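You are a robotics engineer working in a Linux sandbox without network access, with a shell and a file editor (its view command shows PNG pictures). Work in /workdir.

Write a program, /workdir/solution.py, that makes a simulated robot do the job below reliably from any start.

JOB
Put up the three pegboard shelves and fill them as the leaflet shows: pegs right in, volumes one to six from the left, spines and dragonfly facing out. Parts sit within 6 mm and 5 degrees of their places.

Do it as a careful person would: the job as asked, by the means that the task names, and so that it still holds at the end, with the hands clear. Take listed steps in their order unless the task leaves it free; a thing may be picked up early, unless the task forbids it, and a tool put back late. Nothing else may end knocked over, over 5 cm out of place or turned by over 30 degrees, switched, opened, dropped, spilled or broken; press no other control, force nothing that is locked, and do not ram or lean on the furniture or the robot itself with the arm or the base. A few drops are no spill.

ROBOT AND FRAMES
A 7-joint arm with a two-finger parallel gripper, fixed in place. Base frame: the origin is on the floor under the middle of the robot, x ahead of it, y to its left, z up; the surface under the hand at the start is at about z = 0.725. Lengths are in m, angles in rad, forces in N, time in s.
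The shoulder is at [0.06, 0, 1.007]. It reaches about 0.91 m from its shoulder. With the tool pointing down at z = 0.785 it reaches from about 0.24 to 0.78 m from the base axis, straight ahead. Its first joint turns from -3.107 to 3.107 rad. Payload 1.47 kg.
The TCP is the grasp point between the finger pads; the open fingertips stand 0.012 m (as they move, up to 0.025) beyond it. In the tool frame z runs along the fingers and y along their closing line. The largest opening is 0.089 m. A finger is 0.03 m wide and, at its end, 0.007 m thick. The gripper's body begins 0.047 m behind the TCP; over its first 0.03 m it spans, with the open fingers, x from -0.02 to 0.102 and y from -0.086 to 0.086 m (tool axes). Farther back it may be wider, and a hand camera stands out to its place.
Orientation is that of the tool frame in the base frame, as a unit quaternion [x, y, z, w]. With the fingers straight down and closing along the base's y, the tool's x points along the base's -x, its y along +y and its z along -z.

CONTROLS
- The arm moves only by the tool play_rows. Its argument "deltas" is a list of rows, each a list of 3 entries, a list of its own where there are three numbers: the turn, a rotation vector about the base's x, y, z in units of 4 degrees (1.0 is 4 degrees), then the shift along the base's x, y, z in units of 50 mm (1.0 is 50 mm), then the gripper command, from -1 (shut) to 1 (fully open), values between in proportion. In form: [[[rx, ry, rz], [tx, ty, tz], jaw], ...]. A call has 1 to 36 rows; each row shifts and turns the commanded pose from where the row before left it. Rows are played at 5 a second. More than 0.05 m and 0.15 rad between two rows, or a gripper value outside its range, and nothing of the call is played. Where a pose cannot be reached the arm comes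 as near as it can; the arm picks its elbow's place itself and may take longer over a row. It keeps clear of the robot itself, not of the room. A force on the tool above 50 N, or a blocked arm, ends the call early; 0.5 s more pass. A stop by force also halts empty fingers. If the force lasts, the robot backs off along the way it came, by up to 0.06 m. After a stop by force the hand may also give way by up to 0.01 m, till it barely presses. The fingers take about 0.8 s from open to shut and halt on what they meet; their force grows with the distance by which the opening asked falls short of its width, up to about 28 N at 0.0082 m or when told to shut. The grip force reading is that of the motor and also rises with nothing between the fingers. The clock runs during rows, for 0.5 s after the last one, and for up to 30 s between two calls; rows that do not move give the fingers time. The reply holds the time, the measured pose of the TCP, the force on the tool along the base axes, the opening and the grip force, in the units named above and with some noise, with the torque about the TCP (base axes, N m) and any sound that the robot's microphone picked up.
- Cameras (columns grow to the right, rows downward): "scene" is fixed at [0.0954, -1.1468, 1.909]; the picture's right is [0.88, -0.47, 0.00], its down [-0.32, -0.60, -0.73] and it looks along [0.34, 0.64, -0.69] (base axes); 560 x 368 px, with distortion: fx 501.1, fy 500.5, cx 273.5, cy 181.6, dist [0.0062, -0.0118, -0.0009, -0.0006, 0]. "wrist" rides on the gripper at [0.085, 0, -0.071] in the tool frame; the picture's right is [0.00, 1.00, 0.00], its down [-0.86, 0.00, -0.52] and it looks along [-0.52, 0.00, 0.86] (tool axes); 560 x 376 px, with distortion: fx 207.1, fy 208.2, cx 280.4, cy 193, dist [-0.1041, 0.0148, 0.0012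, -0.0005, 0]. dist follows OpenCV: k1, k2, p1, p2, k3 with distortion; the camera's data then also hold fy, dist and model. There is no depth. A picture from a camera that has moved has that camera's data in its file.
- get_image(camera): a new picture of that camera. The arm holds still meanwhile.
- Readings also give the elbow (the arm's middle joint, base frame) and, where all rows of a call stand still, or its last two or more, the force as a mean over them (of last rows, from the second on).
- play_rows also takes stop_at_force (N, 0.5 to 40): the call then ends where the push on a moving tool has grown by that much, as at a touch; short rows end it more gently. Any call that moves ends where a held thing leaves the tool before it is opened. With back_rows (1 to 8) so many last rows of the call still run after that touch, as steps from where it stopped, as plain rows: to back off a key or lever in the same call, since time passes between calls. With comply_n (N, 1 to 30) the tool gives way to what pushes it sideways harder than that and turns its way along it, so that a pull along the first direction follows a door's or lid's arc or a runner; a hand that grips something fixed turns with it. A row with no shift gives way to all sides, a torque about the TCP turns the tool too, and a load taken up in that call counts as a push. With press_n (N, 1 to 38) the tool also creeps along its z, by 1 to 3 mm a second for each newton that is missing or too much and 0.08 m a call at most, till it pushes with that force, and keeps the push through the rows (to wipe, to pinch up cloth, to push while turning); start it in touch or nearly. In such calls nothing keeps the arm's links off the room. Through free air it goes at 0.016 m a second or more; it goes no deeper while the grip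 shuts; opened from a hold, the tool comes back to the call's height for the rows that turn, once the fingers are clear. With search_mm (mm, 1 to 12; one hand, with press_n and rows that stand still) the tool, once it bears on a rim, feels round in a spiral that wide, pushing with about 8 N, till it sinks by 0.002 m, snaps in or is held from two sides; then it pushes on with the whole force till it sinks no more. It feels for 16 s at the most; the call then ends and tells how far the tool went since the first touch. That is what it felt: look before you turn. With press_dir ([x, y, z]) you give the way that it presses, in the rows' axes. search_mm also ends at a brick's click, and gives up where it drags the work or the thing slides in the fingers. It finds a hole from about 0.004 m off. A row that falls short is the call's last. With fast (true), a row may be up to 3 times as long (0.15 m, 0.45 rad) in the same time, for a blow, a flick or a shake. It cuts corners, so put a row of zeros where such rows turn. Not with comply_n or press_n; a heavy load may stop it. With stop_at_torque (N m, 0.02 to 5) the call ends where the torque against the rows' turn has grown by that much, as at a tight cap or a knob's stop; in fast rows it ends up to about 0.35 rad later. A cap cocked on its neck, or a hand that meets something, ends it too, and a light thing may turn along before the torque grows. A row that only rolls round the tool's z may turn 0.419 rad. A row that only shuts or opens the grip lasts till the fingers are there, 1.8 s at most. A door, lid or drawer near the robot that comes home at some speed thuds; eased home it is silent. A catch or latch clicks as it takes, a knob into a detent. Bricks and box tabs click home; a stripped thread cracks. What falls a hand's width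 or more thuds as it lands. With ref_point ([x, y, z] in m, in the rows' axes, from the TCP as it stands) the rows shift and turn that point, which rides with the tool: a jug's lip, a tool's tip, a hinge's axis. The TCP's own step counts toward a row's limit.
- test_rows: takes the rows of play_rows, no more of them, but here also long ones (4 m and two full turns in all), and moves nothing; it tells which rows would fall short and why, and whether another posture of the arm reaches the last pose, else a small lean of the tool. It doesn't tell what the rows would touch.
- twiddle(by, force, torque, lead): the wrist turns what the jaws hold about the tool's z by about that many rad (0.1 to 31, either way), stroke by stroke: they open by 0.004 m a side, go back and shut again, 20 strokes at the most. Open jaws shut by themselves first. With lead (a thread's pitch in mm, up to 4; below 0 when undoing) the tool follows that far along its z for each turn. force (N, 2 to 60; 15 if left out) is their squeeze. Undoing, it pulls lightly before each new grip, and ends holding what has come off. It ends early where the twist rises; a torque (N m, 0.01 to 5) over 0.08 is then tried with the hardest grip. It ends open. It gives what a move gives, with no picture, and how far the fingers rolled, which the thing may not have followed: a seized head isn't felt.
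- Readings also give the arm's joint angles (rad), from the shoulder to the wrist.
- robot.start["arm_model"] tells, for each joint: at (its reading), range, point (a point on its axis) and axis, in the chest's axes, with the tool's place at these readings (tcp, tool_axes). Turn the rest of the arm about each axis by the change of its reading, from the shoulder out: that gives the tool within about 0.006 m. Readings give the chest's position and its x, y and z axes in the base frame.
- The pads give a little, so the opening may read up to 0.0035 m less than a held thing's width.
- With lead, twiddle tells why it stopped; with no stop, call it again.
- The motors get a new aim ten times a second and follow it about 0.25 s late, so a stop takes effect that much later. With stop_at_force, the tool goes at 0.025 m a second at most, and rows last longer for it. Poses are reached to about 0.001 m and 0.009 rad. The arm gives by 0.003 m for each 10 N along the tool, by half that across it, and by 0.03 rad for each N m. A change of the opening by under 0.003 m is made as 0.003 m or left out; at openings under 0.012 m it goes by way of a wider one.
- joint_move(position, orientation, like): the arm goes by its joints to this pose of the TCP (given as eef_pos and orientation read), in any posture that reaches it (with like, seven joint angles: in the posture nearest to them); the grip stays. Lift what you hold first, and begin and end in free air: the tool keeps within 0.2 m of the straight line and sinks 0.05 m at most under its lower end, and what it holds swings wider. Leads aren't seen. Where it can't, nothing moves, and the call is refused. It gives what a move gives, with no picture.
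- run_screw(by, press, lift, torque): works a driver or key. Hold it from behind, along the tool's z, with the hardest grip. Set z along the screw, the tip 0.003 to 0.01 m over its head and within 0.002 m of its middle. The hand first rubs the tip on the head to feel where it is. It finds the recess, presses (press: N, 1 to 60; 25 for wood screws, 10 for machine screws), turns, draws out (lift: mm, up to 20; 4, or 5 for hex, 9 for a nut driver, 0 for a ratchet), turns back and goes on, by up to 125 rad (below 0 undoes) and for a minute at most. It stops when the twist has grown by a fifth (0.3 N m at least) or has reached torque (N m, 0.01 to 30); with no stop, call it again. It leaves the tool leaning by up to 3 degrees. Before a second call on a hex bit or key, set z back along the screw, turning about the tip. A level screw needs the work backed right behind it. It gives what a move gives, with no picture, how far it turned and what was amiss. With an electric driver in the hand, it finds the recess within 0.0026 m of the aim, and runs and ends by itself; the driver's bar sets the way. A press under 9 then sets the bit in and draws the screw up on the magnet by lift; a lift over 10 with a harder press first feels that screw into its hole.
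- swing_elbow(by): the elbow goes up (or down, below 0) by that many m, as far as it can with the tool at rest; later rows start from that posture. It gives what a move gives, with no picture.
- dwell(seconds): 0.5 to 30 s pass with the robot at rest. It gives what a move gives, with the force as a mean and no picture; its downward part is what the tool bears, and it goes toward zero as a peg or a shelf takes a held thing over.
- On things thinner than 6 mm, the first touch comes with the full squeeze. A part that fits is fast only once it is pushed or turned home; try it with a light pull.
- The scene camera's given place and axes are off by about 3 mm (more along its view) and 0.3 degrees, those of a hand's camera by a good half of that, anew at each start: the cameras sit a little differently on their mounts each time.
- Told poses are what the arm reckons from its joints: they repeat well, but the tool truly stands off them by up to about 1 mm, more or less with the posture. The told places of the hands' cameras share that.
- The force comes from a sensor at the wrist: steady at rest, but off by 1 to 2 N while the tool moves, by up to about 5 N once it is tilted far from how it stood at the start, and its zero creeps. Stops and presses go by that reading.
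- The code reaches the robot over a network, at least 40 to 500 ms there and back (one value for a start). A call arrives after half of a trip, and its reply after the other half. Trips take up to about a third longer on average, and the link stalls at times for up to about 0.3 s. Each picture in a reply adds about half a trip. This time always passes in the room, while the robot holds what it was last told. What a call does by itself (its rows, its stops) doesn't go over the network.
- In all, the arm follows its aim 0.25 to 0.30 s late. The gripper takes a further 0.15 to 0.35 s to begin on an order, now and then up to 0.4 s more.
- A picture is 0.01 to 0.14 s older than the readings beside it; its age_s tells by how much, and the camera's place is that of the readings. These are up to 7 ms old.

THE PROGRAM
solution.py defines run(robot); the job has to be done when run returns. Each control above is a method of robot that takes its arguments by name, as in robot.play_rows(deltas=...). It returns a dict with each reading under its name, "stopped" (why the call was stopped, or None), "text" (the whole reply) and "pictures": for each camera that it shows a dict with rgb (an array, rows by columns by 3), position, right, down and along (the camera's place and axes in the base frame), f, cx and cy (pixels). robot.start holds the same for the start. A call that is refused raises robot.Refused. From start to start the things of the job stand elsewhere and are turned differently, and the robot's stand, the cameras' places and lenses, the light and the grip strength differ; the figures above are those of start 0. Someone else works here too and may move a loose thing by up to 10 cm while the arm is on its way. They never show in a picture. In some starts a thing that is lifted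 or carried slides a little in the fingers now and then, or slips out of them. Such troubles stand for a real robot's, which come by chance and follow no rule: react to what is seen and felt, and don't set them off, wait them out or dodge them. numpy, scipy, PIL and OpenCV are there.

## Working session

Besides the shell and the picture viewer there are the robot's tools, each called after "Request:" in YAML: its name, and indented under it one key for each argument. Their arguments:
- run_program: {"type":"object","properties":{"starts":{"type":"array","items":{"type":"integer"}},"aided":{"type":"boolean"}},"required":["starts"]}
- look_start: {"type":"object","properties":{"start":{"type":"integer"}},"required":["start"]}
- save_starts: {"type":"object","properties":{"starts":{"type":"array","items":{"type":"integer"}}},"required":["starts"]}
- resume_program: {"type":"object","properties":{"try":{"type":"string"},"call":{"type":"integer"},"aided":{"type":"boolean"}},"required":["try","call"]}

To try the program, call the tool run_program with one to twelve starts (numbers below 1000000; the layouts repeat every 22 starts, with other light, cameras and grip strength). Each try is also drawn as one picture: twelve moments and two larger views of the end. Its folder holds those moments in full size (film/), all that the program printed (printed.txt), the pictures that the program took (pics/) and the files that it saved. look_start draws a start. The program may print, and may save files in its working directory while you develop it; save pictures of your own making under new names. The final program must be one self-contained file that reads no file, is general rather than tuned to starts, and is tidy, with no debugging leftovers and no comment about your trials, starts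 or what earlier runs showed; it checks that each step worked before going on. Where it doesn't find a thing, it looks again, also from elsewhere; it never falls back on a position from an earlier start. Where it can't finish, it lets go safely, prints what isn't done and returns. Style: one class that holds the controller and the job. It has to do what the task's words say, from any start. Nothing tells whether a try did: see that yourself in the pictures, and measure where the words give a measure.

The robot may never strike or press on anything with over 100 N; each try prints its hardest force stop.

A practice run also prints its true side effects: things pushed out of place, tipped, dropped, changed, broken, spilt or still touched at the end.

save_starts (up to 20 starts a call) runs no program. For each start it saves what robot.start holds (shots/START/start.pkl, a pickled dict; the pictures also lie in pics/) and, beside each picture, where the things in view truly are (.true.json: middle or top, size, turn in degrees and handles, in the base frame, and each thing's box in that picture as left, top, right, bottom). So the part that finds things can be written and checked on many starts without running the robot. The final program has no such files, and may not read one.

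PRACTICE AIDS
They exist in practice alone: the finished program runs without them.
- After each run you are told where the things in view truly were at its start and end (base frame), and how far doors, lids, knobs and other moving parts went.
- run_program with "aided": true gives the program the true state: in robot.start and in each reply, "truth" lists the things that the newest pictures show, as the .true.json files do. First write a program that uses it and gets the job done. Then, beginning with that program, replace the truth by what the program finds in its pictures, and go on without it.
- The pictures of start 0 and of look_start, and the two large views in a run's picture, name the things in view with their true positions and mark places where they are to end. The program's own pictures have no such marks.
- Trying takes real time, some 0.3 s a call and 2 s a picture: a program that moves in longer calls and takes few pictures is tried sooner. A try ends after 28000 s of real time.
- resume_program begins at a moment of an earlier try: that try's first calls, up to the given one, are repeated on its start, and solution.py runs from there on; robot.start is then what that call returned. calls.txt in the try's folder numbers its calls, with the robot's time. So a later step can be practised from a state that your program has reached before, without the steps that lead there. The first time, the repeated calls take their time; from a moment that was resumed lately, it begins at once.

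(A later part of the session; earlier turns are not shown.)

```bash
cd /workdir && cat src/f_plan.py src/g_check.py
```

```text
    # ---------------------------------------------------------------- planning

    def on_board(self, T, x=0.0, y=0.0, z=0.0):
        """The pose shifted along the pegboard's axes."""
        return moved(T, self.board[:3, :3] @ (x, y, z))

    def stretch(self, T):
        """How far the wrist is from the shoulder."""
        return np.linalg.norm(carried(T, -WRIST * EZ) - self.points[1])

    @staticmethod
    def foot(thing, T):
        """The point under a thing's middle at the height of its lowest edge."""
        return np.r_[T[:2, 3], T[2, 3] + (thing.shape.edges[:, :3] @ T[2, :3]).min()]

    def shelved(self, thing, T):
        """Whether a thing at T is up at the pegboard, and not on the table."""
        return self.foot(thing, T)[2] > TABLE + 0.06 and carried(inverse(self.board), T[:3, 3])[0] > -0.125

    def ways(self, thing, T, at, slanted=False):
        """The tool's ways to its pose at a thing at T, with the thing and without it; each is far, near and at."""
        def path(*offsets):
            return [self.on_board(at, *offset) for offset in offsets] + [at]

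        if not self.shelved(thing, T):
            back, foot = -at[:3, 2], self.foot(thing, T)
            high = moved(raised(shift(foot + 0.06 * EZ), TABLE + 0.165), unit(back * (1, 1, 0)) * 0.12 * slanted)
            for lean in np.arange(0, 37, 6) * DEG:
                far = high @ turn(np.cross(unit(foot - self.points[1]), EZ) * lean) @ shift(-foot) @ at
                if self.stretch(far) < EASY_REACH:
                    break
            away = back + 0.3 * EZ if slanted else EZ
            return ([far, moved(at, unit(away) * 0.05), at],
                    [far, moved(at, unit(away - at[:3, 1] * (away @ at[:3, 1])) * 0.065), at])
        if thing.kind == 'peg':
            return (path((-0.14, 0, max(0.0, CRUISE - at[2, 3])), (-0.056, 0, 0)),
                    path((-0.09, 0, 0.06), (-0.045, 0, 0.03)))
        if thing.kind.endswith('board'):
            over = max(0.03, 0.98 - at[2, 3])
            return path((-0.13, 0, over), (-0.02, 0, 0.025)), path((-0.1, 0, over / 2), (-0.07, 0, 0))
        side = -0.007 * (thing.kind == 'book')
        return path((-0.12, side, 0.06), (0, side, 0.03)), path((-0.11, 0, 0.077), (-0.055, 0, 0.038))

    @staticmethod
    def squared(T, pick):
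        """Where a thing at T will stand once the fingers have shut on it."""
        at = T @ pick.flip @ pick.hold.T
        pad, ahead = shift(carried(at, PAD * EZ)), np.cross(at[:3, 1], EZ)
        tip = turn(ahead * np.sign(ahead @ T[:3, 3]) * pick.twist[1])
        return pad @ turn(EZ * pick.twist[0]) @ tip @ inverse(pad) @ T @ pick.flip

    def pick_ways(self, thing, pick):
        T = self.squared(thing.T, pick)
        return self.ways(thing, T, T @ pick.hold.T, pick.slanted)

    def picks(self, thing, final):
        """The ways to take a thing that are within reach, not yet checked for room."""
        count, found = SYMMETRY.get(thing.kind, 1), []
        floor = self.foot(thing, thing.T)[2] if self.shelved(thing, thing.T) and thing.kind != 'peg' else TABLE
        twists = [np.zeros(2)] + [np.multiply(twist, way * DEG) for twist in TWISTS.get(thing.kind, ())
                                  for way in (1, -1) if thing.T[2, 2] > 0.99]
        for hold, k in itertools.product(grasps(thing.kind, final), range(count)):
            flip = turn(EZ * 2 * np.pi * k / count)
            at, cost = thing.T @ flip @ hold.T, hold.cost
            level = abs(at[2, 1]) < 0.5
            sunk = floor + 0.003 - (at[2, 3] + 0.024 * at[2, 2] - 0.0155 * abs(at[2, 0])) if level else 0
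            if at[2, 2] > 0.1 or sunk > (0.012 if final else 0.016) or self.stretch(at) > FULL_REACH + 0.04:
                continue
            if sunk > 0:
                hold = Record(T=inverse(thing.T @ flip) @ moved(at, z=sunk), width=hold.width)
            if not final:
                cost += 0.8 * (1 + at[2, 2]) * level + 10 * np.linalg.norm(carried(at, PAD * EZ)[:2] - thing.T[:2, 3])
            found += [Record(hold=hold, flip=flip, twist=twist, width=hold.width + 0.05 * np.linalg.norm(twist),
                             cost=cost + 50 * max(sunk, 0) + np.abs(twist) @ (7, 20) + twist.any(), blockers=set(),
                             checks=[self.check_grasp, self.check_pick, self.check_arm]) for twist in twists]
        return found

    def load_clash(self, thing, path, hold, world):
        load = posed(inverse(hold.T), thing.shape.box)
        need = np.minimum(self.leeway(posed(path[2], load), world, 0.0), -0.002)
        return self.judge(posed(self.swept(path[:2]), load), world, need)[0]

    def check_grasp(self, thing, pick, world):
        at = self.squared(thing.T, pick) @ pick.hold.T
        pick.blockers = {None} if self.stretch(at) > FULL_REACH else self.hand_clash(
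            [at], min(pick.width + ROOMS[-1], OPENING), world)[0]

    def check_pick(self, thing, pick, world):
        """Gives a pick the path and the opening that meet the least."""
        rated = []
        for pick.slanted, room in itertools.product((False, True), ROOMS):
            loaded, empty = self.pick_ways(thing, pick)
            if abs((empty[1] - empty[2])[:3, 3] @ empty[2][:3, 2]) < 0.01:
                continue
            opening = min(pick.width + room, OPENING)
            touched, near = self.hand_clash(empty, opening, world)
            touched |= self.hand_clash(loaded, pick.hold.width, world)[0] | self.load_clash(thing, loaded, pick.hold, world)
            rated.append(Record(cost=pick.cost + 0.5 * near + 0.5 * pick.slanted + 150 * (ROOMS[0] - room),
                                blockers=touched, slanted=pick.slanted, opening=opening, path=empty + loaded[1::-1]))
            if not touched:
                break
        vars(pick).update(vars(min(rated, key=self.price, default=Record(blockers={None}))))

    @staticmethod
    def release_width(thing, hold):
        return min(hold.width + (0.022 if thing.kind.endswith('board') else 0.013), OPENING)

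    def check_place(self, thing, place, world):
        """Gives a place its path, and finds what stands in that."""
        at = place.T @ place.hold.T
        if at[2, 2] > 0.1 or self.stretch(at) > FULL_REACH:
            place.blockers = {None}
            return
        loaded, empty = self.ways(thing, place.T, at)
        place.path = loaded + empty[1::-1]
        touched, near = self.hand_clash(place.path, self.release_width(thing, place.hold), world)
        place.blockers = touched | self.load_clash(thing, loaded, place.hold, world)
        place.cost += 0.5 * near
        if place.blockers and place.spare:
            place.blockers = {None}

    def check_arm(self, thing, option, world):
        """Adds what the arm makes of an option's path."""
        touched, cost, option.q = (self.postures(option.path, world) or [({None}, 0.0, None)])[0]
        option.blockers = option.blockers | touched
        option.cost += 0.5 * cost

    def check_carry(self, thing, plan, world):
        """Joins a plan's pick and place by a route on which rows can carry the thing, or at a fee by joint moves."""
        hold, rated = plan.pick.hold, [Record(path=plan.pick.path, q=plan.pick.q, blockers=set(), cost=9.0)]
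        boxes = np.concatenate([hand_boxes(hold.width), posed(inverse(hold.T), thing.shape.box)])
        for route in itertools.islice(self.routes(plan.pick.path[-1], plan.place.path[0], boxes, world), 3):
            path = plan.pick.path + route + plan.place.path
            for touched, cost, q in self.postures(path, world)[:1]:
                rated.append(Record(path=path, q=q, blockers=touched, cost=0.5 * cost))
            if self.price(rated[-1]) < 1.2:
                break
        vars(plan).update(vars(min(rated, key=self.price)))

    def check_onward(self, thing, plan, world):
        """Rules out a plan after which the thing could not be taken straight to its place."""
        target = plan.targets[0]
        if not hasattr(target, 'serves'):
            here, thing.T = thing.T, target.T
            onward = self.plan_final(thing)
            thing.T, target.serves = here, bool(onward) and not onward.pick.blockers
        if not target.serves:
            plan.blockers = {None}

    @staticmethod
    def price(*options, guess=0.9):
        """The options' costs, with a guess for the checks still to come and a fee for each thing in the way."""
        blockers = set().union(*(option.blockers for option in options))
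        if None in blockers:
            return np.inf
        return 10 * len(blockers) + sum(option.cost + guess * len(getattr(option, 'checks', ())) for option in options)

    def cheapest(self, thing, picks, targets, checks=()):
        """The best plan from one of the picks to one of the targets.

        Each is checked only as far as is needed, and the longer that takes, the more those count that are nearly checked.
        """
        world, places, queue, order, effort = self.world(thing), {}, [], itertools.count(), 0

        def price(plan):
            return self.price(plan, plan.pick, plan.place, guess=0.9 * (1 + effort // 50))

        def enter(plan):
            if price(plan) < np.inf:
                heapq.heappush(queue, (price(plan), next(order), plan))

        def propose(pick, targets):
            while targets:
                place = places.setdefault((id(pick.hold), len(targets)), Record(
                    **vars(targets[0]), hold=pick.hold, blockers=set(), checks=[self.check_place, self.check_arm]))
                if None not in place.blockers:
                    return enter(Record(pick=pick, place=place, targets=targets, fresh=True, cost=0.0, blockers=set(),
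                                        checks=[self.check_carry, *checks]))
                targets = targets[1:]

        for pick in picks:
            propose(pick, targets)
        while queue and effort < 400:
            known, _, plan = heapq.heappop(queue)
            part = max(plan.pick, plan.place, key=lambda option: len(option.checks))
            part = part if part.checks else plan
            if price(plan) < known + 1e-6:
                if not part.checks:
                    plan.blockers = plan.blockers | plan.pick.blockers | plan.place.blockers
                    plan.cost = known
                    return plan
                effort += (part is plan) * 3 + (len(part.checks) == 1)
                part.checks.pop(0)(thing, part, world)
            if plan.fresh and (len(plan.pick.checks) < 2 or None in plan.place.blockers):
                plan.fresh = False
                propose(plan.pick, plan.targets[1:])
            enter(plan)
        return None

    def final_targets(self, thing):
        """A thing's place, and the spots from which it can be pushed there."""
        return [Record(T=self.on_board(thing.goal, x * MM) @ shift(y=y * MM), cost=cost, spare=False)
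                for x, y, cost in ((0, 0, 0), *STANDOFFS.get(thing.kind, ()))]

    def plan_final(self, thing):
        return self.cheapest(thing, self.picks(thing, True), self.final_targets(thing))

    def room_for(self, *options):
        """The boxes that the hand and the arm sweep on the options' paths."""
        swept = []
        for option in options:
            swept += [posed(self.swept(option.path, 0.04), hand_boxes(0.05)),
                      self.arm_boxes(self.follow(option.q[None], option.path)[0][0, ::2])]
        return np.concatenate([boxes.reshape(-1, 4, 4) for boxes in swept])

    def free_spots(self, thing, stance, yaws, keep_free=(), count=30):
        """Targets on the table, away from the work and from other things, with the stance turned to the robot."""
        others, found, kept = self.world(thing).boxes[1:], [], []
        height = -self.foot(thing, stance)[2]
        for x, y in itertools.product(np.arange(-560, -170, 30), np.arange(-800, 380, 30)):
            spot = carried(self.board, np.array([x, y, 0]) * MM) + height * EZ
            away = spot[:2] - self.points[0, :2]
            for yaw, fee in yaws.items() if 0.27 < np.linalg.norm(away) < 0.8 else ():
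                T = shift(spot) @ turn(EZ * (np.arctan2(away[1], away[0]) + yaw * DEG)) @ stance
                box = posed(moved(T, z=0.001), thing.shape.box)
                room = box_gaps(box, others, 0.07).min()
                if (room > 0.035 and corners(box[0])[:, 0].min() > self.board[0, 3] + TABLE_EDGE + 0.02
                        and all(box_gaps(box, boxes).min() > 0.015 for boxes in keep_free)):
                    found.append(Record(T=T, yaw=yaw, spare=True, cost=fee + 50 * (0.07 - room) + 2 * (y > -400)
                                        + 6 * abs(np.linalg.norm(away) - 0.6)))
        for spot in sorted(found, key=lambda spot: spot.cost):
            near = [other for other in kept if other.yaw == spot.yaw]
            if len(near) < count and all(np.linalg.norm((spot.T - other.T)[:2, 3]) > 0.055 for other in near):
                kept.append(spot)
        return kept

    def plan_aside(self, thing, for_regrip=False, keep_free=()):
        """A plan to stand a thing on a free spot; for a regrip, on one from which it can go to its place."""
        stance = turn(EZ * (heading(thing.goal) - heading(self.board))) @ thing.shape.rest
        yaws = (0, 30, -30, 60, -60, 90) if thing.kind.endswith('board') else (0,)
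        spots = self.free_spots(thing, stance, {yaw: abs(yaw) / 90 for yaw in yaws}, keep_free)
        return self.cheapest(thing, self.picks(thing, False), spots, [self.check_onward] * for_regrip)

    def plan_push(self, thing, T, way):
        """A path on which the shut fingertips push a thing, low down, along one of the pegboard's axes to T."""
        world, half, along = self.world(thing), thing.shape.half, self.board[:3, :3] @ way
        travel = max(0.0, (T[:3, 3] - thing.T[:3, 3]) @ along)
        height = 0.0 if half[2] < 0.02 else (0.02 if way[0] else 0.016) - half[2]
        point = T[:3, 3] - along * (half @ np.abs(way)) + T[:3, 2] * height
        if thing.kind == 'book':
            point -= self.board[:3, 1] * 0.003 * way[0]
        options = []
        for tilt, yaw, roll in itertools.product((57, 48, 67), way[1] * np.array([25, 15, 40]) if way[1] else (0,),
                                                 (0,) if thing.kind == 'peg' else (90, -90)):
            at = slant(tilt * DEG, heading(self.board) + yaw * DEG) @ turn(EZ * roll * DEG)
            tips = corners(boxes_mm((-15.5, 15.5, -7.5, 7.5, 25, 25))[0]) @ at[:3, :3].T
            at[:3, 3] = point - tips[tips @ along > (tips @ along).max() - 0.002].mean(0)
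            near = moved(at, -along * (travel + 0.012))
            path = [moved(near @ shift(z=-0.11), z=0.02), near, at]
            touched, cost = self.hand_clash(path[:2] + [moved(at, -along * 0.007)], 0.0, world)
            options.append(Record(path=path, blockers=touched, cost=0.3 * cost + abs(tilt - 57) / 20))
            if None not in touched:
                self.check_arm(thing, options[-1], world)
                if self.price(options[-1]) < 1.5:
                    break
        return min(options, key=self.price)
    # ----------------------------------------------------------- checks by eye

    @staticmethod
    def lose(thing, T):
        """Notes that a thing has to be looked for, and near which pose."""
        thing.T, thing.last, thing.placed, thing.movable = None, T, False, False

    def refit(self, thing, views, reach=0.008, angle=5 * DEG, T=None):
        """Fits a thing anew on its support, near where it is thought to be."""
        T = thing.T if T is None else T
        is_round = SYMMETRY.get(thing.kind, 1) > 2 and T[2, 2] > 0.99
        fit = self.fit(thing.shape.edges, T, views, self.world(thing).boxes[1:],
                       self.flat_moves(reach, 0 if is_round else angle))
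        self.log('refit', thing.name, len(views), reach, (twist_between(T, fit.T) * ([1000] * 3 + [57.3] * 3)).round(1), round(fit.score, 2), round(fit.count), self.truly(fit.T, thing))  #D
        return fit

    def confirm(self, thing, views):
        """Refits a thing; false if the newest view does not show it at about that pose."""
        fit = self.refit(thing, views, 0.011)
        close, wide = (self.refit(thing, views[-1:], *span, fit.T) for span in ((0.002, DEG), (0.022, 12 * DEG)))
        if close.score < min(0.22, 0.004 * close.count) or wide.score > close.score + 0.15:
            return False
        thing.T = fit.T
        return True

    def views_of(self, point, distance, sides, bearing=None):
        """Pictures of a point from each side (degrees round it and from above), or as near to that as the arm gets."""
        bearing, views = np.arctan2(point[1], point[0]) if bearing is None else bearing, []
        for side, slope in sides:
            for share, lower, more in ((1, 0, 0), (1, 15, 0.03), (0.5, 0, 0.05), (0.5, 25, 0.08)):
                yaw = bearing + side * share * DEG
                eye = point - slant((slope + lower) * DEG, yaw)[:3, 2] * (distance + more)
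                view = self.look_from(eye, slope + lower + 20, yaw / DEG)
                if view:
                    views.append(view)
                    break
        return views

    def misplacement(self, thing):
        """The shift and turn of a thing from its place, along the pegboard's axes."""
        return (twist_between(thing.goal, thing.T).reshape(2, 3) @ self.board[:3, :3]).ravel()

    def fault(self, thing):
        """How much of the tolerance a thing's misplacement uses up."""
        miss = self.misplacement(thing)
        return max(np.linalg.norm(miss[:3]) / 0.006, np.linalg.norm(miss[3:]) / (5 * DEG))

    def inspect(self, thing):
        """Measures a thing at the pegboard from two sides, and notes whether it is in its place."""
        middle = thing.T[:3, 3]
        views = self.views_of(middle, 0.2 + 0.3 * thing.shape.half.max(), ((-18, 30), (18, 30)), heading(self.board))
        if views and not self.confirm(thing, views):
            self.lose(thing, thing.T)
            raise RuntimeError(f'the {thing.name} does not stand where it was left')
        thing.placed = self.fault(thing) < min(0.55 + 0.1 * thing.tries, 0.95)
        self.log('INSPECT', thing.name, (self.misplacement(thing) * ([1000] * 3 + [57.3] * 3)).round(1), thing.placed, self.truly(thing.goal, thing))  #D

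    def fingers(self):
        return posed(self.T, hand_boxes(self.width + 0.003)[:6])

    def finger_play(self):
        """The small twists of a held thing that come of the fingers' give."""
        pad, (across, closing, along) = carried(self.T, PAD * EZ), self.T[:3, :3].T
        return np.array([np.r_[closing * 0.0005, 0, 0, 0]] + [
            np.r_[np.cross(axis, carried(self.T, self.held.grip[:3, 3]) - pad), axis] * 0.5 * DEG for axis in (across, along)])

    def learn_grip(self):
        """Finds where the thing just gripped sits along the pads, and notes the edges that it shows there."""
        thing, closing, self.held_edges = self.held, self.T[:3, 1], None
        if thing.kind == 'plant':
            return
        views, edges, T = [self.look()], thing.shape.edges, self.T @ thing.grip
        ends = edges[np.abs(edges[:, 3:6] @ T[:3, :3].T @ closing) > 0.7]
        level = np.r_[unit(np.cross(closing, EZ)), 0, 0, 0][None]
        close, wide = (self.fit(ends, T, views, self.fingers(), level * reach) for reach in (0.002, 0.012))
        if wide.score > max(0.3, close.score + 0.08):
            T = wide.T
        elif close.score > 0.2:
            T = close.T
        self.log('learn', thing.name, (twist_between(self.T @ thing.grip, T)[:3] * 1000).round(1), round(close.score, 2), round(wide.score, 2), self.truly(T, thing))  #D
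        thing.grip, self.held_down = inverse(self.T) @ T, -self.T[2, :3]
        moves = np.pad(self.T[:3, :3].T * 0.002, ((0, 0), (0, 3)))
        shown = self.fit(edges, T, views, self.fingers(), moves, self.finger_play()).T
        peaks = self.edge_peaks(edges, shown, views[0], self.fingers(), 0.003)
        if peaks:
            value = peaks.value * np.exp(-0.5 * (peaks.place / 1.5) ** 2)
            place = np.take_along_axis(peaks.place, value.argmax(1)[:, None], 1)
            edges = edges.copy()
            edges[peaks.index, :3] += (peaks.pull * place / (peaks.pull ** 2).sum(1, keepdims=True)) @ shown[:3, :3]
            edges[:, :3] = carried(inverse(T) @ shown, edges[:, :3])
            self.held_edges = np.delete(edges, peaks.index[value.max(1) < 0.15], 0)

    def slid_pose(self, views, down):
        """Where views that share the tool's pose show the held thing, if clearly not where it was; else None."""
        T, closing, pad = self.T @ self.held.grip, self.T[:3, 1], carried(self.T, PAD * EZ)

        def fit_from(slide, swing, scale):
            seed = shift(pad + down * slide) @ turn(closing * swing * DEG) @ shift(-pad) @ T
            moves = np.array([np.r_[down * 0.007, 0, 0, 0], np.r_[np.cross(down, closing) * (0.001 + 0.15 * slide), 0, 0, 0],
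                              np.r_[np.cross(closing, seed[:3, 3] - pad), closing] * 7 * DEG])
            fit = self.fit(self.held_edges, seed, views, self.fingers(), moves * scale, self.finger_play())
            change = twist_between(T, fit.T).reshape(2, 3)
            fit.T = twisted(T, np.r_[change[0] - closing * (change[0] @ closing), closing * (change[1] @ closing)])
            slid = carried(fit.T @ inverse(T), pad) - pad
            odd = np.linalg.norm(slid - down * max(slid @ down, 0)) - 0.2 * np.linalg.norm(slid)
            fit.merit = (fit.score - np.linalg.norm(slid) - 0.1 * np.linalg.norm(twist_between(T, fit.T)[3:])
                         - 100 * max(odd - 0.0015, 0))
            return fit

        still = fit_from(0, 0, 0.1)
        swings = (0, -12, 12, -25, 25) + ((-38, 38, -51, 51, -64, 64) if still.score < 0.35 else ())
        best = max((fit_from(slide, swing, 1) for slide in (0.004, 0.016, 0.028) for swing in swings),
                   key=lambda fit: fit.merit)
        self.log('SLID' if best.merit > max(still.score + 0.06, 0.3) else 'grip', self.held.name, len(views), round(still.score, 2), round(best.score, 2), (twist_between(T, best.T) * ([1000] * 3 + [57.3] * 3)).round(), self.truly(T, self.held))  #D
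        return best.T if best.merit > max(still.score + 0.06, 0.3) else None

    def follow_grip(self):
        """Looks whether the held thing has slid down or swung between the pads, and corrects its grip.

        A slide counts only if it also shows before another background.
        """
        if self.held_edges is None:
            return
        first, here = self.look(), self.T
        down, self.held_down = unit((self.held_down - here[2, :3]) * (1, 0, 1)), -here[2, :3]
        if self.slid_pose([first], here[:3, :3] @ down) is None:
            return
        self.rise(0.04)
        self.check_load()
        first.T = self.T @ inverse(here) @ first.T
        T = self.slid_pose([first, self.look()], self.T[:3, :3] @ down)
        if T is not None:
            self.held.grip = inverse(self.T) @ T
        self.creep(here)
```

```bash
cd /workdir && cat src/h_handle.py src/j_job.py src/y_dev.py src/z_tail.py build.py
```

```text
    # ---------------------------------------------------------------- handling

    def depth(self, A, B):
        """How far pose B lies beyond pose A toward the pegboard."""
        return (B[:3, 3] - A[:3, 3]) @ self.board[:3, 0]

    def check_load(self):
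        """Raises if what was held has left the fingers."""
        thing = self.held
        if thing and (self.width < self.held_width - 0.006 or 'left the tool' in (self.stopped or '')):
            self.play([self.row()] * 6)
            self.held_width = self.width
            if self.width < 0.006:
                self.held = None
                self.lose(thing, self.T @ thing.grip)
                raise RuntimeError(f'the {thing.name} slipped out of the fingers')

    def carry(self, *path, **options):
        arrived, reason = self.move(*path, **options), self.stopped
        self.check_load()
        if not arrived:
            raise RuntimeError(f'a move was {reason}')

    def feel(self, goal, force, step):
        """Moves toward a pose until the tool meets something; tells whether it did."""
        touched = not self.move(goal, step=step, stop_at_force=force) or np.linalg.norm((goal - self.T)[:3, 3]) > 0.004
        if touched and not self.stopped: self.log('SHORT', self.reply['text'][:400].replace('\n', ' '))  #D
        self.check_load()
        return touched

    def creep(self, goal):
        """Goes slowly to a pose that is close to other things; backs off and raises if the tool meets one."""
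        start = self.T
        if self.feel(goal, 13, 0.005):
            self.doubt = self.T[:3, 3]
            self.carry(start, step=0.02)
            raise RuntimeError('something stood in the way')

    def sight_pick(self, thing, pick):
        """Goes down to just before a pick, with a look at the thing from afar and from near."""
        views = []
        for _ in range(2):
            views.append(self.look())
            if not self.confirm(thing, views):
                self.move(pick.path[0])
                self.lose(thing, thing.T)
                raise RuntimeError(f'the {thing.name} is not where it was')
            near = self.pick_ways(thing, pick)[1][1]
            if len(views) == 1:
                self.creep(near)
            self.arrive(near)
        if thing.kind.endswith('board') and abs(thing.T[2, 2]) < 0.5:
            fits = [self.refit(thing, views, 0.002, DEG, thing.T @ turn(EX * angle)) for angle in (0, np.pi)]
            if fits[1].score > fits[0].score + 0.02:
                thing.T = fits[1].T
                self.move(pick.path[0])
                raise RuntimeError(f'the grooves of the {thing.name} are on its other face')

    def pick_up(self, thing, plan):
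        pick, self.planned = plan.pick, plan.q
        self.go_to_start(plan.path, thing)
        self.set_jaws(pick.opening)
        self.sight_pick(thing, pick)
        loaded, (far, near, at) = self.pick_ways(thing, pick)
        if not self.feel(at, 8, 0.005) and self.arrive(at):
            self.set_jaws(0)
            self.play([self.row()] * 2)
        if self.jaw > -1 or abs(self.width - pick.hold.width + 0.001) > 0.005:
            self.set_jaws(pick.opening)
            self.move(near, far)
            self.doubt = at[:3, 3]
            raise RuntimeError(f'the fingers did not get hold of the {thing.name}')
        thing.grip, thing.last = inverse(pick.hold.T), self.squared(thing.T, pick)
        thing.grip[[0, 2], 3] = (inverse(self.T) @ at @ thing.grip)[[0, 2], 3]
        self.held, self.held_width, thing.placed, thing.movable = thing, self.width, False, True
        self.learn_grip()
        self.carry(loaded[1], step=0.012)
        self.carry(loaded[0])

    def lower(self, at):
        """Lowers the load until it stands, which is early if it has slid down unseen."""
        above = moved(at, z=0.006)
        if self.feel(above, 7, 0.003):
            return self.T[2, 3] - at[2, 3] < 0.03
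        self.arrive(above)
        return self.feel(moved(at, z=-0.012), 5, 0.001)

    def seat_peg(self, at):
        """Feeds the held peg into its hole, feeling round the hole's place where it meets the rim."""
        for y, z in PECKS:
            self.arrive(self.on_board(at, -0.042, y, z - 0.001))
            self.feel(self.on_board(self.T, x=0.016), 6, 0.002)
            self.log('peck', y, z, 36 + 1000 * self.depth(at, self.T))  #D
            if self.depth(at, self.T) > -0.029:
                self.feel(self.on_board(self.T, x=self.depth(self.T, at) + 0.002), 14, 0.003)
                self.log('peg depth', 36 + 1000 * self.depth(at, self.T))  #D
                return self.caught_sideways()
            self.move(self.on_board(self.T, x=-0.006))
        return False

    def caught_sideways(self):
        """Whether the held peg is in a hole, and has not just swung in the fingers."""
        middle = self.on_board(self.T, x=-0.004)
        self.carry(middle)
        caught = self.feel(self.on_board(middle, y=0.009), 5, 0.001)
        self.log('sideways', caught, (twist_between(middle, self.T)[:3] * 1000).round(1))  #D
        self.carry(middle)
        return caught

    def lay_board(self, at):
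        """Lays the held board on its pegs and slides it back to the pegboard."""
        laid = self.lower(self.on_board(at, x=-0.005))
        if laid:
            self.feel(self.on_board(self.T, x=0.011), 7, 0.001)
        return laid

    def choose_place(self, thing, targets):
        """The first of the targets to which rows can take the thing as it now sits in the fingers."""
        hold, world = Record(T=inverse(thing.grip), width=self.width), self.world()
        for target in targets:
            place = Record(**vars(target), hold=hold)
            self.check_place(thing, place, world)
            if not place.blockers and any(self.rows_cost(route + place.path, world) < 7 for route in itertools.islice(
                    self.routes(self.T, place.path[0], self.airborne(), world), 3)):
                return place
        raise RuntimeError(f'the {thing.name} cannot be put there as it is held')

    def put_down(self, thing, place, targets):
        """Takes the held thing to a place, or to another of the targets if it slides on the way, and lets it go."""
        for stage in range(3):
            self.follow_grip()
            slid = np.linalg.norm(twist_between(inverse(place.hold.T), thing.grip) * (1, 1, 1, 0.06, 0.06, 0.06)) > 0.005
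            if slid:
                if stage == 2:
                    self.carry(place.path[0])
                place = self.choose_place(thing, targets)
            (far, near, at), empty = self.ways(thing, place.T, place.T @ inverse(thing.grip))
            if stage == 0 or slid:
                self.go_to_start([far, near, at] + empty[1::-1])
            if stage == 1 or (stage == 2 and slid):
                self.creep(near)
        seat = {'peg': self.seat_peg, 'short board': self.lay_board, 'long board': self.lay_board}
        if not (self.lower if place.spare else seat.get(thing.kind, self.lower))(at):
            self.carry(near, far, step=0.02)
            raise RuntimeError(f'the {thing.name} did not come to rest as it should')
        miss = twist_between(place.T, self.T @ thing.grip)
        self.log('released off', (miss * ([1000] * 3 + [57.3] * 3)).round(1))  #D
        thing.T, thing.movable, self.held = twisted(place.T, miss * (1, 1, 0, 0, 0, 1)), place.spare, None
        self.set_jaws(self.release_width(thing, place.hold))
        self.carry(*empty[1::-1], step=0.02)
        if place.spare and not self.confirm(thing, [self.look()]):
            self.lose(thing, thing.T)
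            raise RuntimeError(f'the {thing.name} does not stand where it was left')

    def push(self, thing, T, way):
        """Pushes a thing along one of the pegboard's axes to a pose; false if the fingertips cannot get at it."""
        push = self.plan_push(thing, T, way)
        if push.blockers and None not in push.blockers:
            self.clear_way([push])
            push = self.plan_push(thing, T, way)
        if push.blockers:
            return False
        far, near, at = push.path
        along = self.board[:3, :3] @ way
        self.set_jaws(0)
        self.go_to_start(push.path)
        self.creep(near)
        self.arrive(near)
        touched = self.feel(moved(at, along * 0.012 * (thing.kind == 'peg')), 12, 0.003)
        short = (at - self.T)[:3, 3] @ along
        self.log('pushed', thing.name, (twist_between(at, self.T) * ([1000] * 3 + [57.3] * 3)).round(1))  #D
        thing.T = moved(thing.T, along * ((T - thing.T)[:3, 3] @ along - max(short, 0)))
        self.carry(moved(self.T, -along * 0.015), far)
        if thing.kind == 'peg':
            thing.placed = touched and short < 0.004
            if not touched:
                self.lose(thing, thing.T)
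                raise RuntimeError(f'the {thing.name} is not in its hole')
        return True
    # --------------------------------------------------------------------- job

    def named(self, name):
        return next(thing for thing in self.things if thing.name == name)

    def clear_way(self, options, waiting=(), keep_free=()):
        """Sets aside whatever stands in the options' paths; gives the names of what could not be moved."""
        keep_free = (*keep_free, self.room_for(*options))
        return {name for name in sorted(set().union(*(option.blockers for option in options)))
                if not self.set_aside(self.named(name), waiting=waiting, keep_free=keep_free)}

    def transfer(self, thing, planner, waiting=(), keep_free=(), plan=None):
        """Clears the way for a plan and carries it out; false if the planner has none that can be cleared."""
        stuck = set(waiting)
        for _ in range(8):
            self.stuck = stuck
            plan, self.stuck = plan or planner(), set()
            self.log('plan', thing.name, plan and (plan.blockers, round(float(plan.cost), 1), plan.place.T[:2, 3].round(3).tolist(), 'aside' * plan.place.spare, (plan.pick.twist / DEG).round().tolist(), plan.pick.slanted, round(float(plan.pick.opening - plan.pick.hold.width), 3), (plan.pick.hold.T[:3, 3] * 1000).round().tolist(), plan.pick.path[2][:3, 2].round(2).tolist()))  #D
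            if plan is None:
                break
            if not plan.blockers:
                self.checkpoint(thing.name)  #D
                self.pick_up(thing, plan)
                self.put_down(thing, plan.place, plan.targets)
                return True
            stuck |= self.clear_way([plan], (*waiting, thing.name), keep_free)
            plan = None
        return False

    def set_aside(self, thing, for_regrip=False, waiting=(), keep_free=()):
        """Stands a thing on a free spot, and first whatever is in the way of that."""
        return self.transfer(thing, lambda: self.plan_aside(thing, for_regrip, keep_free), waiting, keep_free)

    def bring(self, thing):
        """Takes a thing toward its place: straight there, or to a free spot where it can be taken better."""
        plan = self.plan_final(thing)
        if plan and thing.movable and len(plan.pick.blockers - plan.place.blockers) > 1:
            regrip = self.plan_aside(thing, True)
            if regrip and not regrip.blockers:
                return self.transfer(thing, None, plan=regrip)
        return (plan and self.transfer(thing, lambda: self.plan_final(thing), plan=plan)) or self.set_aside(thing, True)

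    def nudge(self, thing):
        """Pushes a thing that stands near its place toward it; false if that is not the way to correct it."""
        miss = self.misplacement(thing)
        x, y, z = miss[:3]
        if (thing.kind in ('frame', 'vase', 'plant') or not -0.05 < x < 0.005 or abs(z) > 0.005
                or abs(y) > (0.035 if thing.kind in STANDOFFS else 0.005) or np.linalg.norm(miss[3:]) > 12 * DEG):
            return False
        if thing.kind in STANDOFFS and abs(y) > 0.003 and self.push(thing, self.on_board(thing.goal, x=x), -np.sign(y) * EY):
            return True
        return (x < -0.002 or thing.kind == 'peg') and self.push(thing, self.on_board(thing.goal, y=y), EX)

    def advance(self, thing):
        """Does the next thing that brings a part nearer to its place, and looks at the outcome."""
        near = self.fault(thing) < 1
        if not (self.nudge(thing) or self.bring(thing) or near):
            raise RuntimeError(f'there is no way to take the {thing.name} to its place')
        thing.tries += near
        if thing.kind != 'peg' and self.shelved(thing, thing.T):
            self.inspect(thing)

    def supposing(self, things, planner):
        """What a planner makes of the room with the things already in their places."""
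        bare = self.fixed
        self.fixed = np.concatenate([bare] + [posed(thing.goal, thing.shape.box) for thing in things])
        plan, self.fixed = planner(), bare
        return plan

    def clear_shelf_room(self):
        """Moves away what stands where the shelves will be, or so near that it could not be reached later."""
        parts = [thing for thing in self.things if thing.kind in HOLDERS]
        room = np.concatenate([posed(part.goal, part.shape.box) for part in parts if part.kind != 'peg'])
        room[:, 3, 2] = 0.3
        for thing in self.things:
            gap = box_gaps(posed(thing.T, thing.shape.box), room, 0.15).min() if thing.movable else 1
            if gap < 0.04 or gap < 0.15 and not self.supposing(parts, lambda: self.plan_aside(thing)):
                self.set_aside(thing)

    def free_long_board(self):
        """Stands the long board aside if the pegs would shut it off."""
        board, pegs = self.named('long board'), [thing for thing in self.things if thing.kind == 'peg']
        plan = self.supposing(pegs, lambda: self.plan_final(board))
        self.log('free long board', plan and (plan.blockers, plan.cost))  #D
        if plan is None or plan.cost - 10 * len(plan.blockers) > 8:
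            plans = [self.plan_final(peg) for peg in pegs if not peg.placed and peg.T is not None]
            self.set_aside(board, for_regrip=True, keep_free=[self.room_for(plan) for plan in plans if plan])

    def park(self, thing):
        """Puts the held thing back where it was, or on a free spot."""
        stance = turn(EZ * (heading(thing.goal) - heading(self.board))) @ thing.shape.rest
        spots = self.free_spots(thing, stance, {yaw: abs(yaw) / 90 for yaw in range(-150, 181, 30)}, count=6)
        spots.insert(0, Record(T=thing.last, cost=0.0, spare=True))
        self.put_down(thing, self.choose_place(thing, spots), spots)

    def step(self):
        """Does the most urgent piece of work; false if there is none left."""
        open_things = [thing for thing in self.things if not thing.placed and thing.setbacks < SETBACKS]
        lost = [thing for thing in open_things if thing.T is None]
        if not (self.held or open_things):
            return False
        thing = self.held or (lost + open_things)[0]
        if not self.held and any(other.kind in HOLDERS and not other.placed and other.setbacks >= SETBACKS for other in self.things):
            return False
        thing.setbacks += 1
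        if self.held:
            self.park(thing)
        elif lost:
            self.seek(thing)
        else:
            if thing.name == 'peg 1':
                self.clear_shelf_room()
            if thing.name == 'peg 5' and not self.shelved(thing, thing.T) and not self.named('long board').movable:
                self.free_long_board()
            self.advance(thing)
        return thing.setbacks < 200

    def work(self):
        self.survey()
        while True:
            try:
                if not self.step():
                    break
            except RuntimeError as trouble:
                print(trouble)
                self.log('TROUBLE', trouble)  #D
                self.look()  #D
                if self.T[2, 3] < TABLE + 0.25:
                    self.rise(0.04)
                if self.held and self.held.setbacks > SETBACKS + 2:
                    break
        print('not done:', [thing.name for thing in self.things if not thing.placed])
    def log(self, *words):  #D
        with open('log.txt', 'a') as file:  #D
            r = self.reply  #D
            if words[0] in ('play', 'swing'):  #D
                print('   ', r['time_s'], *words, r['eef_pos'], r['joint angles'], 'F', r['wrist_force'], 'w', r['gripper_width'], r['gripper_force'], r['stopped'] or '', file=file)  #D
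            else:  #D
                print(r['time_s'], *words, file=file)  #D
#D
    def checkpoint(self, label):  #D
        import pickle  #D
        state = {k: v for k, v in self.__dict__.items() if k not in ('robot', 'masks', 'reply', 'last_view', 'truth')}  #D
        with open('states.pkl', 'ab') as file:  #D
            pickle.dump((self.reply['time_s'], label, state), file)  #D
        self.log('CHECKPOINT', label)  #D
#D
    def truly(self, T, thing):  #D
        word = {'book': 'volume', 'short board': 'short', 'long board': 'long', 'plant': 'succul'}.get(thing.kind, thing.kind)  #D
        things = [t for t in getattr(self, 'truth', None) or [] if word in t['name']]  #D
        if not things:  #D
            return ''  #D
        t = min(things, key=lambda t: np.linalg.norm(np.array(t['centre']) - T[:3, 3]))  #D
        return 'truth %s %s yaw %s tilt %s' % (t['name'][:5], ((np.array(t['centre']) - T[:3, 3]) * 1000).round(1), round((t['yaw'] - heading(T) / DEG + 45) % 90 - 45), t.get('tilt'))  #D
#D
    def audit(self):  #D
        import pickle  #D
        with open('truths.pkl', 'ab') as file:  #D
            pickle.dump((self.reply['time_s'], self.width, self.truth), file)  #D
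        known = [(t, self.T @ t.grip if t is self.held else t.T) for t in self.things if t.T is not None]  #D
        seen = self.__dict__.setdefault('audited', set())  #D
        for t in self.truth or []:  #D
            word = {'book': 'volume', 'short board': 'short', 'long board': 'long', 'plant': 'succul'}  #D
            same = [(k, T) for k, T in known if word.get(k.kind, k.kind) in t['name']] or known  #D
            if same:  #D
                k, T = min(same, key=lambda e: np.linalg.norm(np.array(t['centre']) - e[1][:3, 3]))  #D
                off = ((np.array(t['centre']) - T[:3, 3]) * 1000).round()  #D
                key = (t['name'], tuple(np.round(t['centre'], 2)))  #D
                if np.linalg.norm(off) > (3.5 if k is self.held else 6) and key not in seen:  #D
                    seen.add(key)  #D
                    self.log('AUDIT', t['name'], t['centre'], t['yaw'], t.get('tilt'), 'nearest', k.name, off, 'HELD' * (k is self.held))  #D


def run(robot):
    np.set_printoptions(suppress=True, linewidth=200)  #D
    ShelfJob(robot).work()
import dev,sys,re
s=dev.source()
if len(sys.argv)>1 and sys.argv[1]=='final':
    s=''.join(l for l in s.splitlines(True) if not l.rstrip().endswith('#D'))
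    s=re.sub(r'\n{4,}','\n\n\n',s)
elif len(sys.argv)>1: s+=open(sys.argv[1]).read()
compile(s,'solution.py','exec'); open('/workdir/solution.py','w').write(s); print(len(s.splitlines()),'lines')
```

```bash
cd /workdir && cp -r src old/src_v2c && cat plot.py && cat x_drop.py && cat x_mu.py && cat dev.py && cat resume.py && ls runs | tail -30
```

```text
from dev import *
COL={'book':(60,60,220),'bookend':(0,0,0),'vase':(0,170,220),'plant':(0,170,0),'frame':(220,140,0),'peg':(200,170,120),'short board':(130,70,40),'long board':(130,70,40)}
def plot(things,B,title,k=330,y0=-0.62):
    W=int((0.6-y0)*k); im=np.full((int(.72*k),W,3),255,np.uint8)
    def px(p): return np.c_[(0.6-p[:,1])*k,(0.92-p[:,0])*k].astype(np.int32)
    for b in C.posed(B,C.FURNITURE)[[0,1,2,3,4,6]]: cv2.polylines(im,[cv2.convexHull(px(C.corners(b)))],True,(170,170,170))
    for r in (0.78,): cv2.circle(im,tuple(map(int,px(np.zeros((1,3)))[0])),int(r*k),(255,200,200))
    for n,kind,p,y in C.LEAFLET:
        if 'board' in kind: cv2.polylines(im,[cv2.convexHull(px(C.corners(C.posed(B@C.shift(np.array(p)*.001),C.KINDS[kind].box)[0])))],True,(255,200,120))
        T=things.get(n)
        if T is None: continue
        cv2.fillConvexPoly(im,cv2.convexHull(px(C.corners(C.posed(T,C.KINDS[kind].box)[0]))),COL[kind])
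        if kind in('bookend','frame'):
            d=(0,.04,0) if kind=='bookend' else (-.035,0,0)
            a,b=px(C.carried(T,np.array([(0,0,0),d]))); cv2.line(im,tuple(map(int,a)),tuple(map(int,b)),(255,0,0),1)
        if kind=='book': u=px(C.carried(T,np.array([[-.065,0,0]])))[0]; cv2.putText(im,n[-1],(int(u[0])-3,int(u[1])+3),0,0.33,(200,0,0))
    cv2.putText(im,title,(W-40,20),0,0.6,(0,0,0)); return im
if __name__=='__main__':
    L=pickle.load(open('tmp/layouts.pkl','rb'))
    viz.save('tmp/m.png',viz.grid([plot(L[n]['things'],L[n]['board'],str(n)) for n in map(int,sys.argv[1:])],3))


class Dropper(ShelfJob):
    def put_down(self, thing, place, targets):
        if place.spare or (thing.kind in HOLDERS and not self.drop_all):
            return super().put_down(thing, place, targets)
        rng = np.random.default_rng(int(self.reply['time_s'] * 10))
        route = next(self.routes(self.T, place.path[0], self.airborne(), self.world()), [self.T])
        poses = list(self.swept([self.T] + route + place.path[:2], 0.03))
        poses = poses[:max(1, len(poses) - int(rng.random() ** 1.5 * len(poses)))]
        if self.rows_cost(poses, self.world()) < 9:
            self.glide(poses)
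        self.set_jaws(self.width + 0.006)
        self.play([self.row()] * 6)
        self.held = None
        self.lose(thing, self.T @ thing.grip)
        self.set_jaws(OPENING)
        raise RuntimeError('dropped ' + thing.name)

    def look(self):
        view = super().look()
        self.shots = getattr(self, 'shots', [])[-5:] + [(self.reply['time_s'], self.truth)]
        return view


def run(robot):
    np.set_printoptions(suppress=True, linewidth=200)
    job = Dropper(robot)
    job.drop_all = robot.start['eef_pos'][2] * 1e4 % 3 < 1
    import builtins
    real = builtins.print
    builtins.print = lambda *a, **k: real(*a, **k) if k else None
    job.work()


def go(job):
    job.survey()
    book = min((t for t in job.things if t.kind == 'book'), key=lambda t: job.plan_aside(t).cost)
    spots = [Record(T=shift(0.42, -0.55, TABLE + 0.065) @ turn(EZ * -np.pi / 2), cost=0.0, spare=True)]
    job.transfer(book, lambda: job.cheapest(book, job.picks(book, False), spots))
    # topple toward +x
    T = slant(0, -np.pi / 2); T[:3, 3] = (0.42 - 0.035, -0.55, TABLE + 0.135)
    job.set_jaws(0)
    job.go_to_start([moved(T, z=0.08), T], book)
    job.move(T); job.move(moved(T, x=0.05), step=0.004); job.move(moved(T, z=0.1))
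    book.T = shift(0.42 + 0.011 + 0.065, -0.55, TABLE + 0.011) @ turn(EY * np.pi / 2) @ turn(EZ * -np.pi / 2)
    job.set_jaws(OPENING)
    views = job.views_of(book.T[:3, 3], 0.25, ((0, 5), (50, 30)))
    job.refit(book, views, 0.02, 10 * DEG)
    book.T = job.refit(book, views, 0.02, 10 * DEG).T
    job.flat = book.name
    job.checkpoint('flat')


def run(robot):
    np.set_printoptions(suppress=True, linewidth=200)
    go(ShelfJob(robot))
import glob,json,numpy as np,cv2,importlib.util,sys,os,pickle,warnings
from types import SimpleNamespace as Record
import viz
DY={}
for d,l in {0:(0,1,14,19,21),.05:(2,4,7,9,13),-.05:(5,6,8,10,11,12,15,16,18),-.1:(3,17,20)}.items():
    for s in l: DY[s]=d
def source():
    parts=sorted(glob.glob('/workdir/src/[a-z]_*.py'))
    return ''.join(open(p).read()+('\n\n' if p.endswith('a_head.py') else '' if 'z_' in p or p==parts[-2] else '\n') for p in parts)
def load():
    open('/workdir/tmp/core.py','w').write(source())
    spec=importlib.util.spec_from_file_location('core','/workdir/tmp/core.py'); m=importlib.util.module_from_spec(spec); spec.loader.exec_module(m); return m
C=load()
CAM=np.eye(4); a=np.radians(31.2); CAM[:3,:3]=np.array([[0,1,0],[-np.cos(a),0,-np.sin(a)],[-np.sin(a),0,np.cos(a)]]).T; CAM[:3,3]=[0.0845,0,-0.0706]
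def job(start=0):
    st=pickle.load(open(f'/workdir/shots/{start%22}/start.pkl','rb'))
    j=C.ShelfJob(Record(start=st)); j.log=lambda *a:None
    return j
def view(j,f,width=0.0889):
    p=viz.load(f); told=np.eye(4); told[:3]=np.array([p[k] for k in ('right','down','along','position')]).T
    j.T=told@C.inverse(CAM); j.width=width
    v=j.view_from(p); v.rgb=p['rgb']; v.file=f
    return v
def draw(j,v,items,k=2,screens=()):
    im=cv2.resize(v.rgb,None,fx=k,fy=k,interpolation=cv2.INTER_CUBIC)
    for edges,T,col in items:
        pk=j.edge_peaks(edges,T,v,screens,0.003)
        if pk:
            for u in (j.project(v,pk.points)+0.5)*k-0.5: cv2.circle(im,(int(round(u[0])),int(round(u[1]))),1 if k>2 else 0,col,-1)
    return im
def truth(s):
    return json.load(open(f'/workdir/shots/{s%22}/pics/000_scene.true.json'))['things']
"""python resume.py RUNFOLDER LABEL[#n] [extra code file]: builds solution.py that starts from a checkpoint; prints the call number"""
import sys,pickle,base64,re,subprocess,zlib
run,label=sys.argv[1:3]
n=0
if '#' in label: label,n=label.split('#'); n=int(n)
S=[]
with open(f'runs/{run}/states.pkl','rb') as f:
    while True:
        try: S.append(pickle.load(f))
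        except EOFError: break
t,_,state=[x for x in S if x[1]==label][n]
for th in state['things']: th.shape=None
blob=base64.b64encode(zlib.compress(pickle.dumps(state))).decode()
extra=open(sys.argv[3]).read() if len(sys.argv)>3 else 'def go(job):\n    job.work()\n'
open('tmp/tail.py','w').write(f'''

{extra}

def run(robot):
    import pickle, base64, zlib
    np.set_printoptions(suppress=True, linewidth=200)
    job = ShelfJob.__new__(ShelfJob)
    job.__dict__.update(pickle.loads(zlib.decompress(base64.b64decode({blob!r}))))
    job.robot, job.masks = robot, {{}}
    for thing in job.things:
        thing.shape = KINDS[thing.kind]
    job.note(robot.play_rows(deltas=[job.row()]))
    go(job)
''')
subprocess.run(['python','build.py','tmp/tail.py'])
print('time',t)
lines=open(f'runs/{run}/calls.txt').read().splitlines()
print('call',[l for l in lines if float(l.split()[1])<=t+0.3][-1])
016_start12
016_start13
016_start14
016_start15
016_start16
016_start17
016_start18
016_start19
017_start0
018_start16
018_start2
018_start6
019_start0
019_start1
019_start10
019_start4
019_start5
020_start0
021_start0
022_start0
023_start15
023_start2
023_start20
023_start21
023_start6
023_start9
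024_start2
024_start20
024_start6
024_start9
```

```bash
cd /workdir && cat t_plan.py && cat ev.sh && cat mont.py && cat plan_all.sh
```

```text
from dev import *
import time,traceback
from scipy.spatial.transform import Rotation
np.set_printoptions(suppress=True,linewidth=200)
L=pickle.load(open('tmp/layouts.pkl','rb'))
class Mock:
    class Refused(Exception): pass
    def __init__(s,start): s.start=start; s.t=0; s.calls=0
    def bind(s,j): s.j=j; s.q=j.q.copy(); s.T=j.T.copy(); s.w=0.0889; s.want=s.keep=None
    def reply(s):
        s.calls+=1
        if s.calls>2500: raise SystemExit('FAILED endless')
        return {'time_s':round(s.t,1),'eef_pos':s.T[:3,3].round(4).tolist(),'orientation':Rotation.from_matrix(s.T[:3,:3]).as_quat().tolist(),'joint angles':s.q.round(3).tolist(),'wrist_force':[0,0,0],'gripper_width':s.w,'gripper_force':0,'stopped':None,'text':''}
    def play_rows(s,deltas,**o):
        for r,t,jaw in deltas:
            s.T=C.twisted(s.T,np.r_[np.array(t)*.05,np.array(r)*4*C.DEG])
            q,ok=s.j.solve(s.T,s.q[None],6); s.q=q[0]
            if not ok[0]: print('   !! row fell short',s.T[:3,3].round(3))
            s.w=.0889*(jaw+1)/2
            if jaw>-1: s.keep=None
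            if jaw==-1 and (s.want or s.keep): s.w=s.want or s.keep
            s.t+=.2
        s.t+=.7
        return s.reply()
    def joint_move(s,position,like,orientation):
        s.q=np.array(like); s.T=s.j.tool_of(s.q)[0]; s.t+=3
        return s.reply()
class J(C.ShelfJob):
    verbose=False
    def look(s): return None
    def truly(s,*a): return ''
    def checkpoint(s,l): pass
    def confirm(s,*a): return True
    def refit(s,thing,views,*a,**k): return Record(T=thing.T,score=1)
    def learn_grip(s): s.held_edges=None; s.robot.want=None; s.robot.keep=s.width
    def look_from(s,*a):
        s.look=lambda:True
        return super().look_from(*a)
    def feel(s,goal,force,step):
        s.move(goal); return force not in (8,7,13)
    def lower(s,at): s.move(at); return True
    def lay_board(s,at): s.move(at); return True
    def seat_peg(s,at): s.move(at); return True
    def swing(s,q):
        if s.held: print('!!jointmove',s.held.name)
        return super().swing(q)
    def pick_up(s,thing,plan):
        s.robot.want=plan.pick.hold.width; super().pick_up(thing,plan)
    def log(s,*w):
        if w[0] in('plan','TROUBLE','free long board') or s.verbose and w[0] not in('play',): print(round(s.robot.t),round(time.process_time()-s.t0),*w)
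    def survey(s):
        l=s.layout; s.board=B=l['board']
        B[2,3]=.725; s.things=[s.new_thing(*x) for x in C.LEAFLET]
        for t in s.things: t.T=l['things'][t.name]; t.movable=t.kind not in('peg','long board','short board')
        s.fixed=np.concatenate([s.fixed,C.posed(B,C.FURNITURE)]+[C.posed(t.T,C.HOLDERS[t.kind]) for t in s.things if not t.movable])
        for t in s.things:
            if t.kind=='short board' and t.T[1,2]>0: t.T=t.T@C.turn(C.EX*np.pi)
        s.things=[t for t in s.things if t.T is not None]
def make(n):
    r=Mock(pickle.load(open(f'shots/{n}/start.pkl','rb'))); j=J(r); r.bind(j); j.layout=L[n]; j.t0=time.process_time(); return j
if __name__=='__main__':
  for n in sys.argv[1:]:
    J.verbose=n.endswith('v'); n=int(n.rstrip('v'))
    j=make(n); print('== layout',n)
    try: j.work(); print('OK' if all(t.placed for t in j.things) else 'FAILED',round(j.robot.t),j.robot.calls)
    except RuntimeError as e: print('FAILED',e,[f.name for f in traceback.extract_tb(e.__traceback__)])
#!/bin/bash
# ev.sh RUN t0 t1 [exclude-regex]: events without moves and refits
awk -v a=$2 -v b=$3 '$1+0>=a && $1+0<=b' runs/$1/log.txt | grep -v -E "^    |refit|CHECKPOINT|found|cover|${4:-zzz}" | sed -E 's/-?0\. /0 /g; s/\. / /g; s/\.\]/]/g; s/, / /g; s/  +/ /g; s/\[ /[/g; s/ \]/]/g; s/set\(\)/-/; s/False//; s/truth//; s/pocket volume//' | cut -c1-${5:-140}
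"""python mont.py RUN cols t1 t2 ... [crop=x0,x1,y0,y1] [k=scale]: wrist pictures nearest to the given times"""
import sys,glob,viz,cv2,numpy as np
run='runs/'+sys.argv[1]; c=int(sys.argv[2])
fs=sorted(glob.glob(run+'/pics/*.png'),key=lambda f:int(f.split('/')[-1].split('_')[0])); fs=[f for f in fs if '/000_' not in f]
ts=np.array([float(l.split()[1]) for l in open(run+'/calls.txt') if 'get_image' in l])[-len(fs):]
o=dict(a.split('=') for a in sys.argv[3:] if '=' in a); ims=[]
for t in [float(a) for a in sys.argv[3:] if '=' not in a]:
    f=fs[np.abs(ts-t).argmin()]; im=cv2.imread(f)[:,:,::-1].copy(); im=cv2.resize(im,(560,376))
    if 'crop' in o: x0,x1,y0,y1=map(int,o['crop'].split(',')); im=im[y0:y1,x0:x1]
    k=float(o.get('k',1)); im=cv2.resize(im,None,fx=k,fy=k,interpolation=cv2.INTER_CUBIC if k>1 else cv2.INTER_AREA)
    cv2.putText(im,f.split('/')[-1][:3]+' %d'%t,(5,15),0,0.5,(255,0,0),1); ims.append(im)
viz.save('tmp/m.png',viz.grid(ims,c))
#!/bin/bash
export OMP_NUM_THREADS=1 OPENBLAS_NUM_THREADS=1
printf "%s\n" "$@" | xargs -P2 -I{} sh -c 'timeout 280 python t_plan.py {} > tmp/plan{}.txt 2>&1'
for n in "$@"; do awk '/== layout/{printf "%s: ",$3} /plan .*set\(\).*aside/{printf "%s%s ",substr($4,1,2),substr($5,1,3)} / plan /{t=$2} /^OK|^FAILED|!!|Error|TROUBLE/{printf "| cpu %s %s",t,$0} END{print ""}' tmp/plan$n.txt | sed 's/(se//g' | cut -c1-260; done
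```

```bash
cd /workdir && python plot.py 0 2 5 9 13 17
```

```text
(no output)
```

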